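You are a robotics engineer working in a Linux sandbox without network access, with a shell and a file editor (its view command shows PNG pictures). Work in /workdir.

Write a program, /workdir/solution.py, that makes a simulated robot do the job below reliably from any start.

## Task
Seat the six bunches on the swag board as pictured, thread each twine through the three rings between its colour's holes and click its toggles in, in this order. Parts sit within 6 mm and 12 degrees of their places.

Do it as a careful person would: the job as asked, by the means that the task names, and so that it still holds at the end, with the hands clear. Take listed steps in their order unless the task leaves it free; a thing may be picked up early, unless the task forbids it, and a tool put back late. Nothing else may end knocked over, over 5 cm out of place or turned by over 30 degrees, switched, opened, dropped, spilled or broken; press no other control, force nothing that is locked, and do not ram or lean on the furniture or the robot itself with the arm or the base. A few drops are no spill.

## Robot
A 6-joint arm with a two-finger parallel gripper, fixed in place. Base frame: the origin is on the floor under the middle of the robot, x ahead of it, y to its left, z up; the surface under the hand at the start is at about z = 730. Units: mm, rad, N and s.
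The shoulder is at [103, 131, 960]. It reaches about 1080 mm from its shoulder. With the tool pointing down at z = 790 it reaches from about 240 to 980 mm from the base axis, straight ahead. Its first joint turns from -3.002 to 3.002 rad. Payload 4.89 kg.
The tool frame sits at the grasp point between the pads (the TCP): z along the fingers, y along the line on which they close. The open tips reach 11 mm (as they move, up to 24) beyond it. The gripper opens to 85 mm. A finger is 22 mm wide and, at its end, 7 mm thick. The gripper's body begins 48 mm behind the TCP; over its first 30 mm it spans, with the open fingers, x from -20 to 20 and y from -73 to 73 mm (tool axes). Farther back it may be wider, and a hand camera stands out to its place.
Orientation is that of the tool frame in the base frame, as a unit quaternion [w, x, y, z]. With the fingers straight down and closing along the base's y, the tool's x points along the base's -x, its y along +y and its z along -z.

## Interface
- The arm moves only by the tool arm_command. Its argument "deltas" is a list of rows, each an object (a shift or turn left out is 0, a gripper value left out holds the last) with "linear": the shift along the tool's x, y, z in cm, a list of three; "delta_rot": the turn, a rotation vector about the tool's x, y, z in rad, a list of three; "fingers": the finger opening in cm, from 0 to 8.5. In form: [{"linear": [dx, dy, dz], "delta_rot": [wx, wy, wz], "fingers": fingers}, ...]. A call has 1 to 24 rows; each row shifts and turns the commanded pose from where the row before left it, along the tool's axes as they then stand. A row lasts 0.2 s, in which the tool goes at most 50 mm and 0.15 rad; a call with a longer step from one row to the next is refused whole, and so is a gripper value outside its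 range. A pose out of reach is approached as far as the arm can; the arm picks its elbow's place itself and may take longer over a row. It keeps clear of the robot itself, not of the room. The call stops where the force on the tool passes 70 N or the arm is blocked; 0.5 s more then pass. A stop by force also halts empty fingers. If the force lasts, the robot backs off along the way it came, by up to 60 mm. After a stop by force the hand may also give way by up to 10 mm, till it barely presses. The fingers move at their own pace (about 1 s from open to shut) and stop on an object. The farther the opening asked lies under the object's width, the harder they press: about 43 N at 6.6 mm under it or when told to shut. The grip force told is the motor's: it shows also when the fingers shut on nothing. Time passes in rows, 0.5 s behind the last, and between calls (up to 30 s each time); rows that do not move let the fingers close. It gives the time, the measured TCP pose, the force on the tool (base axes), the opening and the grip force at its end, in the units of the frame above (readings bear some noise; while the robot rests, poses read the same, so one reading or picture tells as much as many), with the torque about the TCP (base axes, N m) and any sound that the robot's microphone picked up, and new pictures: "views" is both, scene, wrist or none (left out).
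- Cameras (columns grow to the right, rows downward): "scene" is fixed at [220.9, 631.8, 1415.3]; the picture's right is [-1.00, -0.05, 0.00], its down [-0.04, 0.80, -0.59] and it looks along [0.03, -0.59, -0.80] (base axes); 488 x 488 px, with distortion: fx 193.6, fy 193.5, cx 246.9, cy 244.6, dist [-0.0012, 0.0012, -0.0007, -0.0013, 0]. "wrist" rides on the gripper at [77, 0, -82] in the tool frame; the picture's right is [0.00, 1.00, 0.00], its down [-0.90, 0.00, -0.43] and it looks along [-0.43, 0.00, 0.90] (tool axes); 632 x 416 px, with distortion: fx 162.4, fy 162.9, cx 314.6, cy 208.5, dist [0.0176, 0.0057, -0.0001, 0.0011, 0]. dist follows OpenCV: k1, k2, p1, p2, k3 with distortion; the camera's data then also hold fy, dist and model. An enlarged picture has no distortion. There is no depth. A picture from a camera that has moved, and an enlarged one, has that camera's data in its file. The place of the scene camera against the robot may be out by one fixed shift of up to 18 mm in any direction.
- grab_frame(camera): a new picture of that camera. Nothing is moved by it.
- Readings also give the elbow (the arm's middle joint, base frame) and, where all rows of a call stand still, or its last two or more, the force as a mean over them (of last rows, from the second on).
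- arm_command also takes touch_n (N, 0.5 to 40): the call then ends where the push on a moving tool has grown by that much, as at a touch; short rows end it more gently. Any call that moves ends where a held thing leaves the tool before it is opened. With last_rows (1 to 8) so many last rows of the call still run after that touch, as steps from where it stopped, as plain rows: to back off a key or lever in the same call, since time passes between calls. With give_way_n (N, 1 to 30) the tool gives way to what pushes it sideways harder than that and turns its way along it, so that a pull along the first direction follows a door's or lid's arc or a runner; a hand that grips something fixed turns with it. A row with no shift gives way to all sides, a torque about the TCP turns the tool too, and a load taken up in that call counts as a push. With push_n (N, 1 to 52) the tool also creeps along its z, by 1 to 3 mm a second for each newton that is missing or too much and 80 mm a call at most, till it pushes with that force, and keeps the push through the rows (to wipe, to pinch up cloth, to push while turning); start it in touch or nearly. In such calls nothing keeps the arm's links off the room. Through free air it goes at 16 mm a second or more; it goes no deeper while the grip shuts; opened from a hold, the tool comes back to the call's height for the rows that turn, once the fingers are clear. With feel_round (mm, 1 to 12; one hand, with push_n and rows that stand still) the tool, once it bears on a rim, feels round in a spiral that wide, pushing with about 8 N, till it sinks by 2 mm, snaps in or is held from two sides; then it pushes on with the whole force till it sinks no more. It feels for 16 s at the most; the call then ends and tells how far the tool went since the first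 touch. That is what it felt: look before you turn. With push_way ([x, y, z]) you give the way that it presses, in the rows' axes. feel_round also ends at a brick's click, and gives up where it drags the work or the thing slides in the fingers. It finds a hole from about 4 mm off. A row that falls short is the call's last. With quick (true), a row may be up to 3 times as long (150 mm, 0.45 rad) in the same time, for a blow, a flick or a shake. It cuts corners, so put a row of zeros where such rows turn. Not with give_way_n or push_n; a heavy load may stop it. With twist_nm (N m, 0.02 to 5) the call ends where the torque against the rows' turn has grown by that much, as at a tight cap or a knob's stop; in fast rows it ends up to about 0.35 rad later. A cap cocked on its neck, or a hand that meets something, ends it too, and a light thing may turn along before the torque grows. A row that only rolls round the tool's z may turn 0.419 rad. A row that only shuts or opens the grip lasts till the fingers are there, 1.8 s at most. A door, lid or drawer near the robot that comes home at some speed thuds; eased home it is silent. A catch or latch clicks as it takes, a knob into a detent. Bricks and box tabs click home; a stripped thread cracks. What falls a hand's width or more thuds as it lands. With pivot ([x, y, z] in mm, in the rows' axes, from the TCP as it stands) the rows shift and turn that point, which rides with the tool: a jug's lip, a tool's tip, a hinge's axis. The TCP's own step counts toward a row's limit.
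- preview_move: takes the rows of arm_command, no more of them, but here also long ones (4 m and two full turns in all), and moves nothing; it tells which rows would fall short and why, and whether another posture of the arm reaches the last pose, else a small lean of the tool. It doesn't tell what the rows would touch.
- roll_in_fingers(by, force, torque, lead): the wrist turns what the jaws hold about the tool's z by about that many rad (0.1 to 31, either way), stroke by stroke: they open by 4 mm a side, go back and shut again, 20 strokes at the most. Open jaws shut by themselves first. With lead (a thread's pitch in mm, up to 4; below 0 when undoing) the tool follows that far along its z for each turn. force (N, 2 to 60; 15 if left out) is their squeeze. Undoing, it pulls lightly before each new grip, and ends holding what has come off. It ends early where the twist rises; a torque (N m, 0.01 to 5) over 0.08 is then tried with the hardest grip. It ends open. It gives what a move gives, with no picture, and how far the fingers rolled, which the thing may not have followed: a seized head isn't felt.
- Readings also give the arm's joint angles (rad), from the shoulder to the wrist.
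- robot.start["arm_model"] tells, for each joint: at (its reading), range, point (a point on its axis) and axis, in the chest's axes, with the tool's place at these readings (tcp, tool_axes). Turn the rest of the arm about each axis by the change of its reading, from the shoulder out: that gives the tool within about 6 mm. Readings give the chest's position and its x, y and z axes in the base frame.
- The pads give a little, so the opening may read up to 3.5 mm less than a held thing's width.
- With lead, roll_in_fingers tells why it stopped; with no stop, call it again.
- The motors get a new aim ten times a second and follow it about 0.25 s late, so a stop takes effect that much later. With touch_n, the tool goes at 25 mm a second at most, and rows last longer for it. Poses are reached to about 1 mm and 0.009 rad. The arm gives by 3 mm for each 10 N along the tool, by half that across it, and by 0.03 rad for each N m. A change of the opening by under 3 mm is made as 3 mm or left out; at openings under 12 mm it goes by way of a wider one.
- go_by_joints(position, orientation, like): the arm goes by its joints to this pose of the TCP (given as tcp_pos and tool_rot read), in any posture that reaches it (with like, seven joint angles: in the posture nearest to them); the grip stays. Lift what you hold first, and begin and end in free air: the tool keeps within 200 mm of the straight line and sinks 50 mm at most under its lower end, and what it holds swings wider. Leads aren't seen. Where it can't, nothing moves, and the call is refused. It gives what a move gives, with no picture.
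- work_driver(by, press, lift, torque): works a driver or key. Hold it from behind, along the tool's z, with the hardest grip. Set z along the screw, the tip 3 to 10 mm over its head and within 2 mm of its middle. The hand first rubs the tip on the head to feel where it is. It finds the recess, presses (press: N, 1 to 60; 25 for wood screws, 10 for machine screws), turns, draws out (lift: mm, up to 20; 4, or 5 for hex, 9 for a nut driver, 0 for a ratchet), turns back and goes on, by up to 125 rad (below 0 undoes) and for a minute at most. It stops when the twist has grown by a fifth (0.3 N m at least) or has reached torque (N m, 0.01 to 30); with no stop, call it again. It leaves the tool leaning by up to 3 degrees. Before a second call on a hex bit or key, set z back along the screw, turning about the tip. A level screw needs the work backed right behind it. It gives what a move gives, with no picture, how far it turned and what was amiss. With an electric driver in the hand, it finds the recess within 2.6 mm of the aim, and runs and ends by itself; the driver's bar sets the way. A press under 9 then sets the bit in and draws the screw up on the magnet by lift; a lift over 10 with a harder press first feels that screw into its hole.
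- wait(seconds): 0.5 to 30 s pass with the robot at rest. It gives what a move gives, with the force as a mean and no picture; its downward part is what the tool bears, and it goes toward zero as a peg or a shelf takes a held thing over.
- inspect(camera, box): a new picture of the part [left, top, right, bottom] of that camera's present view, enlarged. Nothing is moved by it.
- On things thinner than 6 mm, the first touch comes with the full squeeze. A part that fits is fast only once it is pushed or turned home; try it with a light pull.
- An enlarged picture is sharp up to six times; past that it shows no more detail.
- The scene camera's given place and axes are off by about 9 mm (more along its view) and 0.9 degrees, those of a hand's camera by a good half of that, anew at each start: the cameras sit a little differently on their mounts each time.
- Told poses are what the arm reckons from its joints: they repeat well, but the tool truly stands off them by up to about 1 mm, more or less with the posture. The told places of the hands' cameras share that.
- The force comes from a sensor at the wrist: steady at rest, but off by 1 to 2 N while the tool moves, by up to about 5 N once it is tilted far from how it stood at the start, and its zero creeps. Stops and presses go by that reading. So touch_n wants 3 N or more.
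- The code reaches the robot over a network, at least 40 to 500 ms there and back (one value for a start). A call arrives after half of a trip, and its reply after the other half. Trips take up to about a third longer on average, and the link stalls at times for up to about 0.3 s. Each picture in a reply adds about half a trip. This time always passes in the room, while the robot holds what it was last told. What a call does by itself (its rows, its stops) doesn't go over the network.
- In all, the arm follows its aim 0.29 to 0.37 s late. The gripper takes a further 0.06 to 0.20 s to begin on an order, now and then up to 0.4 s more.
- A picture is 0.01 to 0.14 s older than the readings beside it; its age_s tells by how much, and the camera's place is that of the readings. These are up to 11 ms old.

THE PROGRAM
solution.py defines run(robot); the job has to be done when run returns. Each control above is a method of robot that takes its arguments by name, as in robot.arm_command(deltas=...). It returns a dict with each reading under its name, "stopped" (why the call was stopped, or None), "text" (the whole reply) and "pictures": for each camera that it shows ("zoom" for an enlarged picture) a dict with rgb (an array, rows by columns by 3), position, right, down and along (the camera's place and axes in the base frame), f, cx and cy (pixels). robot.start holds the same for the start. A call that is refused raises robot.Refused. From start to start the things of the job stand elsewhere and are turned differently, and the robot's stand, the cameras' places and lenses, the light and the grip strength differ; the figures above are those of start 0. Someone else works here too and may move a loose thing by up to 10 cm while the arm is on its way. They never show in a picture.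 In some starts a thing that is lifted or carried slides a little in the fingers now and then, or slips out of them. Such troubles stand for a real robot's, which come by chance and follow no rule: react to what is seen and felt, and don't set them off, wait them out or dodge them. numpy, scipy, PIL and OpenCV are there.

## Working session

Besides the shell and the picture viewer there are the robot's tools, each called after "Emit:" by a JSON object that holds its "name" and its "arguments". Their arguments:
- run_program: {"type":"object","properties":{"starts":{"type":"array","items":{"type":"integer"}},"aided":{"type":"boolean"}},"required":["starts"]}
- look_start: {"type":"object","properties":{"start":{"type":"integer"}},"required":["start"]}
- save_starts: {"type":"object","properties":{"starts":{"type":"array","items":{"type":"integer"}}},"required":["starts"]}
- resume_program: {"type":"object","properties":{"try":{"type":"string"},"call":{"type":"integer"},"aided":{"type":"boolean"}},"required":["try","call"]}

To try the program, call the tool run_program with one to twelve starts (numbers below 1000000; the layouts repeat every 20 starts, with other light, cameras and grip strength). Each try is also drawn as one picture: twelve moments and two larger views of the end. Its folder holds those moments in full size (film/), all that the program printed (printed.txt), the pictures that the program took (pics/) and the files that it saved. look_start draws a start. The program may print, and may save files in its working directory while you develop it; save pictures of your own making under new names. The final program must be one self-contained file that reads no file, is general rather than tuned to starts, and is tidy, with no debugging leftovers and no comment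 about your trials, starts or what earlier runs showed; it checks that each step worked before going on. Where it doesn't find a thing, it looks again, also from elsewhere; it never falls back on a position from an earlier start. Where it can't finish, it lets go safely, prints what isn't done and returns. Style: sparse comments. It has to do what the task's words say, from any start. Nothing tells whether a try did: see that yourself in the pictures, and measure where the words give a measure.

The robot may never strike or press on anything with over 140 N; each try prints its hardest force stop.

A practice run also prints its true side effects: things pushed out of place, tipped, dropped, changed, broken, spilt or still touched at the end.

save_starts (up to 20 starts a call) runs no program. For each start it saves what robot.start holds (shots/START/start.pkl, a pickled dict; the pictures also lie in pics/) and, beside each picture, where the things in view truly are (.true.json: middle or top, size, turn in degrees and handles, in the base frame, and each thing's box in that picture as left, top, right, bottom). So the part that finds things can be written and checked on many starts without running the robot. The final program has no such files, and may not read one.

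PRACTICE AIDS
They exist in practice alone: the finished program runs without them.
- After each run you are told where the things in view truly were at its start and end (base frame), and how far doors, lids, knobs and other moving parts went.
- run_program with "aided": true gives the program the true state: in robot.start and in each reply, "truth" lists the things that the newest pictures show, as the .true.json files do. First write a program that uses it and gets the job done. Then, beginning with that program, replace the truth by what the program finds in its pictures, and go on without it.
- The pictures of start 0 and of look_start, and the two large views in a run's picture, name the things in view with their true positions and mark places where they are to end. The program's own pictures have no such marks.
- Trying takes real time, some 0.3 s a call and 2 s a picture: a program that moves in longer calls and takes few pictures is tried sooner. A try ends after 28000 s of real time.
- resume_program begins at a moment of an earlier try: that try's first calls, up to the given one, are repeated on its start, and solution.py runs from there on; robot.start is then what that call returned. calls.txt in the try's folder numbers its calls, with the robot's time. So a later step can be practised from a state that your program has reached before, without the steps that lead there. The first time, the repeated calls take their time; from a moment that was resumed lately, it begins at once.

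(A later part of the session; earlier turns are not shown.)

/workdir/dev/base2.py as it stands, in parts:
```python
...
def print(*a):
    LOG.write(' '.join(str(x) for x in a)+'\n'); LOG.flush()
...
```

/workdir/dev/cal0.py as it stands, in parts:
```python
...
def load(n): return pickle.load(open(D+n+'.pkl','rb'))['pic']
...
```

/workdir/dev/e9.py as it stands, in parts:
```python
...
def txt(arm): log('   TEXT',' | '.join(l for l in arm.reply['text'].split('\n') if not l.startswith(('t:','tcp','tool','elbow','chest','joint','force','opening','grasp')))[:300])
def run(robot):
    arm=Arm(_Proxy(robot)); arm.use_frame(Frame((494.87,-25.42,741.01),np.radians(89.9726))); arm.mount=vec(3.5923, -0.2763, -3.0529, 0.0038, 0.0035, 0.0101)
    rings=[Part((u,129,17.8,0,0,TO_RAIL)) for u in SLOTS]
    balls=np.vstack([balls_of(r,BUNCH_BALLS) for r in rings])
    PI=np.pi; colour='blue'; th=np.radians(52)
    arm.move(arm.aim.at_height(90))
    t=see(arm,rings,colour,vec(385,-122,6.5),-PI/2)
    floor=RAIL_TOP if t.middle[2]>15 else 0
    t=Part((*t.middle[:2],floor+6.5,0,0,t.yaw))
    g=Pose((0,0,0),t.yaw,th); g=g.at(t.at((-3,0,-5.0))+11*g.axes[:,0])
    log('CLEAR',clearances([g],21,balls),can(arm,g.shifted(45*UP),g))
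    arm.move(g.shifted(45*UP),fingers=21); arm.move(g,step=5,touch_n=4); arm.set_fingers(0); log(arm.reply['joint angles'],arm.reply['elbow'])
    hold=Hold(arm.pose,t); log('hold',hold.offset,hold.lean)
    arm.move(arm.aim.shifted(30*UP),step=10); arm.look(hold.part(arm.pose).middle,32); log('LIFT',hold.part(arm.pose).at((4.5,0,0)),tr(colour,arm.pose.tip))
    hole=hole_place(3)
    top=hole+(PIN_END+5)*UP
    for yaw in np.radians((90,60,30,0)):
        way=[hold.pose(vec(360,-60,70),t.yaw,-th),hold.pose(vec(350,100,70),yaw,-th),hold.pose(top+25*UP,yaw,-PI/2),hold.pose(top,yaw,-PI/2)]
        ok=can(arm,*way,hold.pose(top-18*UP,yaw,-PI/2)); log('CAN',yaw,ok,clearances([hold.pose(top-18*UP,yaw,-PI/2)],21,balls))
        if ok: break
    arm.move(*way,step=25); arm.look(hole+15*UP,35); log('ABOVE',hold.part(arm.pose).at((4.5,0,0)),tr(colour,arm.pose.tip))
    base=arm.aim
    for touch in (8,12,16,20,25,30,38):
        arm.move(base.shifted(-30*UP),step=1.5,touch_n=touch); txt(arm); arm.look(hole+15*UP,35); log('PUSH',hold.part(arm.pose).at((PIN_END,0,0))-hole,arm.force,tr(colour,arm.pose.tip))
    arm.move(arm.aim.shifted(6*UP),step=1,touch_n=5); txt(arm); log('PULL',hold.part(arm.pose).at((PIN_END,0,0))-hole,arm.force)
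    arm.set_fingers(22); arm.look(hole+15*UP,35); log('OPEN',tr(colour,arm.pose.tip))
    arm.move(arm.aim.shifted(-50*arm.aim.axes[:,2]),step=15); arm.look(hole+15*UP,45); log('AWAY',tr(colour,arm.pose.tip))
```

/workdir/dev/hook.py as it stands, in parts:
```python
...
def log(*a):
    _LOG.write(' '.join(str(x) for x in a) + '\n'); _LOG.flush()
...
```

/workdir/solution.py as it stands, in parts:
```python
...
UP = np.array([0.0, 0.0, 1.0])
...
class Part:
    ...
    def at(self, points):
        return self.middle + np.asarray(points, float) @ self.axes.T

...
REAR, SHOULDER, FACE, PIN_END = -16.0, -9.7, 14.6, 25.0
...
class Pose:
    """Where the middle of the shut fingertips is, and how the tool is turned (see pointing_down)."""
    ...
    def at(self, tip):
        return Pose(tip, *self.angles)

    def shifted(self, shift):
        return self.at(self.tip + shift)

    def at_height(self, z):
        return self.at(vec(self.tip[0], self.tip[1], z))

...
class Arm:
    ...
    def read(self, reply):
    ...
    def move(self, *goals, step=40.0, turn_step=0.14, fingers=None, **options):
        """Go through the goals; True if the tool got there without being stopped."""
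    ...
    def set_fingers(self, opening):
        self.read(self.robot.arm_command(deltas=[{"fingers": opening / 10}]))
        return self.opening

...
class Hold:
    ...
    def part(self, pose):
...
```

View /workdir/pics/a.png

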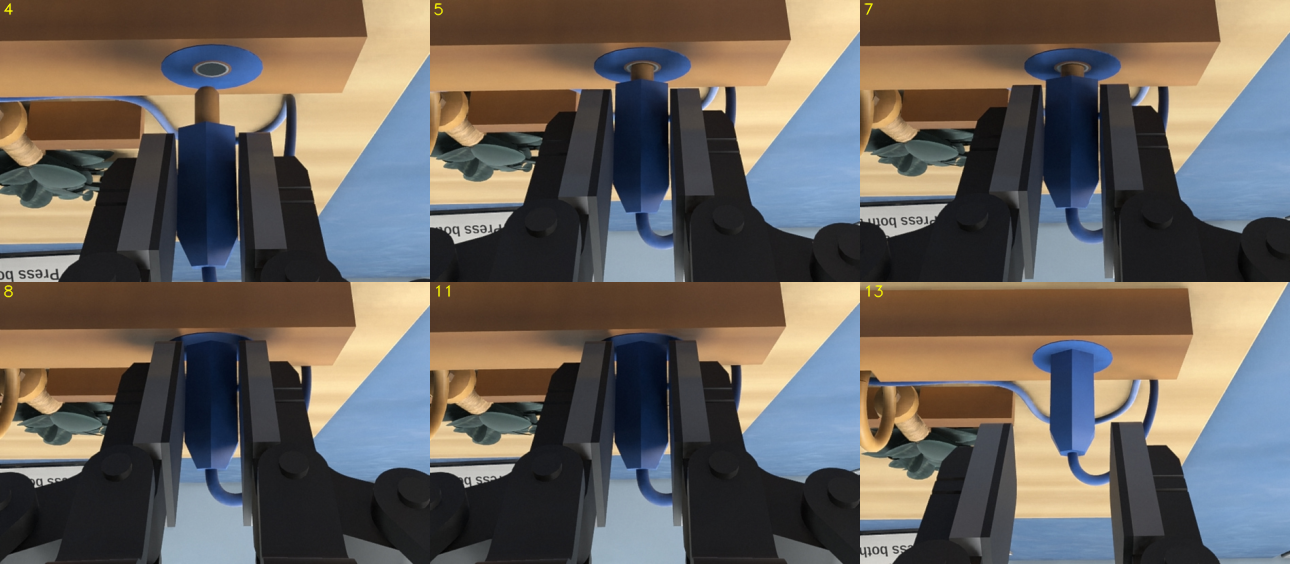

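```bash
cd /workdir && python3 - <<'EOF'
p='/workdir/dev/e9.py'; s=open(p).read()
a=s.index("    for touch in"); b=s.index("    arm.set_fingers(22)")
s=s[:a]+'''    arm.move(base.shifted(-30*UP),step=1.5,touch_n=8)
    d=(-UP)@arm.aim.axes
    for i in range(16):
        arm.read(arm.robot.arm_command(deltas=[{'linear':(d*0.1).tolist()},{},{}])); log('PUSH',i+1,hold.part(arm.pose).at((PIN_END,0,0))-hole,arm.force,arm.opening)
        if arm.force[2]>45: break
    arm.read(arm.robot.arm_command(deltas=[{'linear':(-d*0.1).tolist()}]*10,)); log('BACK',hold.part(arm.pose).at((PIN_END,0,0))-hole,arm.force)
    for j in range(10):
        arm.read(arm.robot.arm_command(deltas=[{'linear':(-d*0.12).tolist()},{},{}])); log('PULL',j+1,hold.part(arm.pose).at((PIN_END,0,0))-hole,arm.force,arm.opening)
    arm.aim=arm.pose
'''+s[b:]+'''    arm.move(arm.aim.at_height(100),Pose((-9.4,156.6,93.4),0.15,-0.45)); txt(arm)
'''
open(p,'w').write(s)
EOF
cat src/[a-g]_*.py dev/hook.py dev/e9.py > solution.py
```

```text
(no output)
```

Emit:
{"name": "resume_program", "arguments": {"try": "011_start3", "call": 199, "aided": true}}

```text
start 3: the program ran to its end; ended at 340 s after 50 calls; force stops 0; side effects: none; picture: runs/015_start3/film.png
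truly, at the start (base frame, mm): ringed willow bunch middle [590.0, -78.0, 759.0], turned 90.0 degrees; ringed bud bunch middle [590.0, 132.0, 759.0], turned 90.0 degrees; ringed berry bunch middle [590.0, -288.0, 759.0], turned 90.0 degrees; ringed fern bunch middle [590.0, 238.0, 759.0], turned 90.0 degrees; ringed heather bunch middle [590.0, -182.0, 759.0], turned 90.0 degrees; ringed eucalyptus bunch middle [590.0, 28.0, 759.0], turned 90.0 degrees; red twine middle [495.0, -390.0, 743.0]; red toggle middle [633.0, -412.0, 747.0], turned 90.0 degrees; red toggle middle [633.0, -368.0, 747.0], turned 90.0 degrees; blue twine middle [495.0, 340.0, 743.0]; blue toggle middle [633.0, 362.0, 747.0], turned 90.0 degrees; blue toggle middle [633.0, 318.0, 747.0], turned 90.0 degrees; swag board middle [495.0, -25.0, 743.0], turned 90.0 degrees
truly, at the end (base frame, mm): ringed willow bunch middle [418.0, -300.0, 759.0], turned 90.0 degrees; ringed bud bunch middle [419.0, -211.0, 759.0], turned 90.0 degrees; ringed berry bunch middle [418.0, -120.0, 759.0], turned 90.0 degrees; ringed fern bunch middle [418.0, 70.0, 759.0], turned 90.0 degrees; ringed heather bunch middle [419.0, 160.0, 759.0], turned 90.0 degrees; ringed eucalyptus bunch middle [418.0, 250.0, 759.0], turned 90.0 degrees; red twine middle [495.0, -390.0, 743.0]; red toggle middle [634.0, -412.0, 747.0], turned 90.0 degrees; red toggle middle [634.0, -368.0, 747.0], turned 90.0 degrees; blue twine middle [373.0, 245.0, 747.0]; blue toggle middle [327.0, 344.0, 763.0], turned -165.0 degrees; blue toggle middle [340.0, 22.0, 763.0], turned 176.0 degrees; swag board middle [495.0, -25.0, 743.0], turned 90.0 degrees
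```

```bash
cd /workdir && dev/lg 015_start3 '^[^#]' 360 | tail -33
```

```text
ABOVE [344.6 158.1 41. ] (([344.3, 158. , 41. ]), -178, 1)
PUSH 1 [ 0.2 -0.3 -6.3] [1.9 1.6 3.6] 14.7
PUSH 2 [ 0.3 -0.4 -6.3] [-0.3 0.9 5.8] 14.7
PUSH 3 [ 0.1 -0.4 -6.3] [1.1 2.5 8.2] 14.7
PUSH 4 [ 0.3 -0.4 -6.8] [-0.7 1.2 9.6] 14.7
PUSH 5 [ 0.1 -0.3 -6.9] [ 0.7 2.6 10.3] 14.7
PUSH 6 [ 0.2 -0.1 -7.3] [-0.6 2.2 13.1] 14.7
 SOUND ['heard: snap']
PUSH 7 [ 0.2 -0.3 -11.1] [-0.7 1. 6.4] 14.7
PUSH 8 [ 0.1 -0.3 -11.1] [1. 2.4 8.4] 14.7
PUSH 9 [ 0.1 -0.2 -11.1] [ 0.8 3. 10.6] 14.7
PUSH 10 [ 0.1 -0.2 -11.2] [ 0.7 3.1 13. ] 14.7
PUSH 11 [ 0.1 -0.3 -11.2] [ 0.4 3.1 15.7] 14.7
PUSH 12 [ 0.2 -0.4 -11.2] [ 0.3 3.2 18.3] 14.7
PUSH 13 [ 0.1 -0.2 -12. ] [ 0.4 3.2 19.1] 14.7
PUSH 14 [ -0. 0.1 -13.3] [ 0.7 2.9 18.3] 14.7
PUSH 15 [ -0. 0. -13.7] [ 0.2 3.3 20.1] 14.7
PUSH 16 [ 0.1 -0.1 -14. ] [-1.8 5.4 21.9] 14.7
BACK [ 0.3 -0. -13.6] [ 1.8 1.4 -1.5]
PULL 1 [ 0.3 0. -13.6] [ 1.6 1.3 -4.5] 14.7
PULL 2 [ 0.4 -0. -12.3] [-0.8 2. -6.1] 14.7
PULL 3 [ 0.3 -0.2 -10.6] [-1.2 2.1 -6.4] 14.7
PULL 4 [ 0.3 -0.2 -7.9] [-0.6 1.1 0.5] 14.7
PULL 5 [ 0.3 -0.6 -7.2] [-0.5 0.8 -1.8] 14.7
PULL 6 [ 0.2 -0.3 -6.4] [-0.4 1.3 -2.3] 14.7
 SOUND ['heard: pop']
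PULL 7 [ 0.3 -0.3 -3.8] [-0.8 1.4 0.8] 14.7
PULL 8 [ 0.4 -0.2 -3.1] [-0.6 0.8 -0.4] 14.7
PULL 9 [ 0.4 -0.3 -2.1] [-0.4 0.3 0.1] 14.7
PULL 10 [ 0.3 -0.2 -1.1] [-0.6 -0.1 -0.4] 14.7
OPEN (([347.3, 159. , 36. ]), -176, 6)
AWAY (([370.3, 165. , 23. ]), 105, 90)
 TEXT torque: [0.05, 0.14, -0.09]
```

```bash
cd /workdir && tail -3 runs/015_start3/log.txt | cut -c1-200; python3 - <<'EOF'
import pickle,numpy as np
for s in range(20):
    d=pickle.load(open(f'/workdir/shots/{s}/start.pkl','rb'))
    b=[t for t in d.get('truth',[]) if 'board' in t['name']]
    print(s,d['chest position'],np.round(np.array(d['chest axes'])[0],3),d['tcp_pos'],d['joint angles'][6],d['arm_model']['point'][0],[ (t['centre'],t['yaw']) for t in b])
EOF
ls shots/3; python3 -c "
import json;d=json.load(open('/workdir/shots/3/pics/000_scene.true.json'));print([t['name'] for t in (d if isinstance(d,list) else d['things'])])"
```

```text
AWAY ('blue toggle', array([370.3, 165. ,  23. ]), 105, 90)
#48 move [ -9.4 156.6  93.4] [  9. -26.   0.] err [0.2 0.7 0.5] F [-0.4 -1.2  0. ] o 21.6  339.5
   TEXT torque: [0.05, 0.14, -0.09]
0 [-0.1, 0.1, 959.9] [1. 0. 0.] [560.3, -21.8, 1034.3] -0.312 [60.0, 0.0, 0.0] []
1 [0.2, 0.0, 960.1] [1. 0. 0.] [174.8, -561.7, 1061.7] -1.606 [60.0, 0.0, 0.0] []
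2 [0.0, 0.1, 960.0] [1. 0. 0.] [553.8, -281.9, 997.0] -0.757 [60.0, 0.0, 0.0] []
3 [-0.0, 0.1, 960.1] [1. 0. 0.] [514.0, 118.3, 1072.6] -0.033 [60.0, 0.0, 0.0] []
4 [0.0, 0.0, 959.9] [1. 0. 0.] [434.2, -127.4, 1021.2] -0.675 [60.0, 0.0, 0.0] []
5 [-0.0, -0.0, 960.1] [1. 0. 0.] [597.1, -186.7, 1021.3] -0.572 [60.0, 0.0, 0.0] []
6 [-0.0, 0.0, 960.0] [1. 0. 0.] [206.5, -453.9, 1042.0] -1.541 [60.0, 0.0, 0.0] []
7 [0.0, -0.3, 959.9] [1. 0. 0.] [560.7, -283.5, 1029.4] -0.752 [60.0, 0.0, 0.0] []
8 [0.0, 0.1, 960.0] [1. 0. 0.] [250.2, -495.2, 983.3] -1.459 [60.0, 0.0, 0.0] []
9 [-0.0, 0.0, 960.3] [1. 0. 0.] [445.2, -79.7, 1046.0] -0.552 [60.0, 0.0, 0.0] []
10 [-0.1, -0.1, 960.0] [1. 0. 0.] [563.2, 89.4, 1054.3] -0.089 [60.0, 0.0, 0.0] []
11 [0.1, -0.1, 960.0] [1. 0. 0.] [519.4, -306.4, 1026.2] -0.833 [60.0, 0.0, 0.0] []
12 [0.1, 0.1, 960.1] [1. 0. 0.] [465.9, -90.3, 1028.3] -0.55 [60.0, 0.0, 0.0] []
13 [0.1, -0.0, 960.0] [1. 0. 0.] [578.1, -77.5, 1007.6] -0.407 [60.0, 0.0, 0.0] []
14 [0.2, 0.0, 960.1] [1. 0. 0.] [374.4, -292.5, 1007.5] -1.066 [60.0, 0.0, 0.0] []
15 [-0.2, 0.1, 959.9] [1. 0. 0.] [501.7, -45.3, 969.4] -0.41 [60.0, 0.0, 0.0] []
16 [0.1, 0.1, 959.9] [1. 0. 0.] [231.0, -376.5, 1056.4] -1.473 [60.0, 0.0, 0.0] []
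17 [0.1, 0.2, 959.9] [1. 0. 0.] [560.6, -9.7, 1067.0] -0.29 [60.0, 0.0, 0.0] []
18 [-0.1, 0.0, 959.9] [1. 0. 0.] [4.5, -560.2, 1046.9] -1.911 [60.0, 0.0, 0.0] []
19 [-0.1, -0.1, 960.0] [1. 0. 0.] [468.3, -253.1, 1049.8] -0.838 [60.0, 0.0, 0.0] []
pics
start.pkl
['ringed willow bunch', 'ringed bud bunch', 'ringed berry bunch', 'ringed fern bunch', 'ringed heather bunch', 'ringed eucalyptus bunch', 'red twine', 'red toggle', 'red toggle', 'blue twine', 'blue toggle', 'blue toggle', 'swag board']
```

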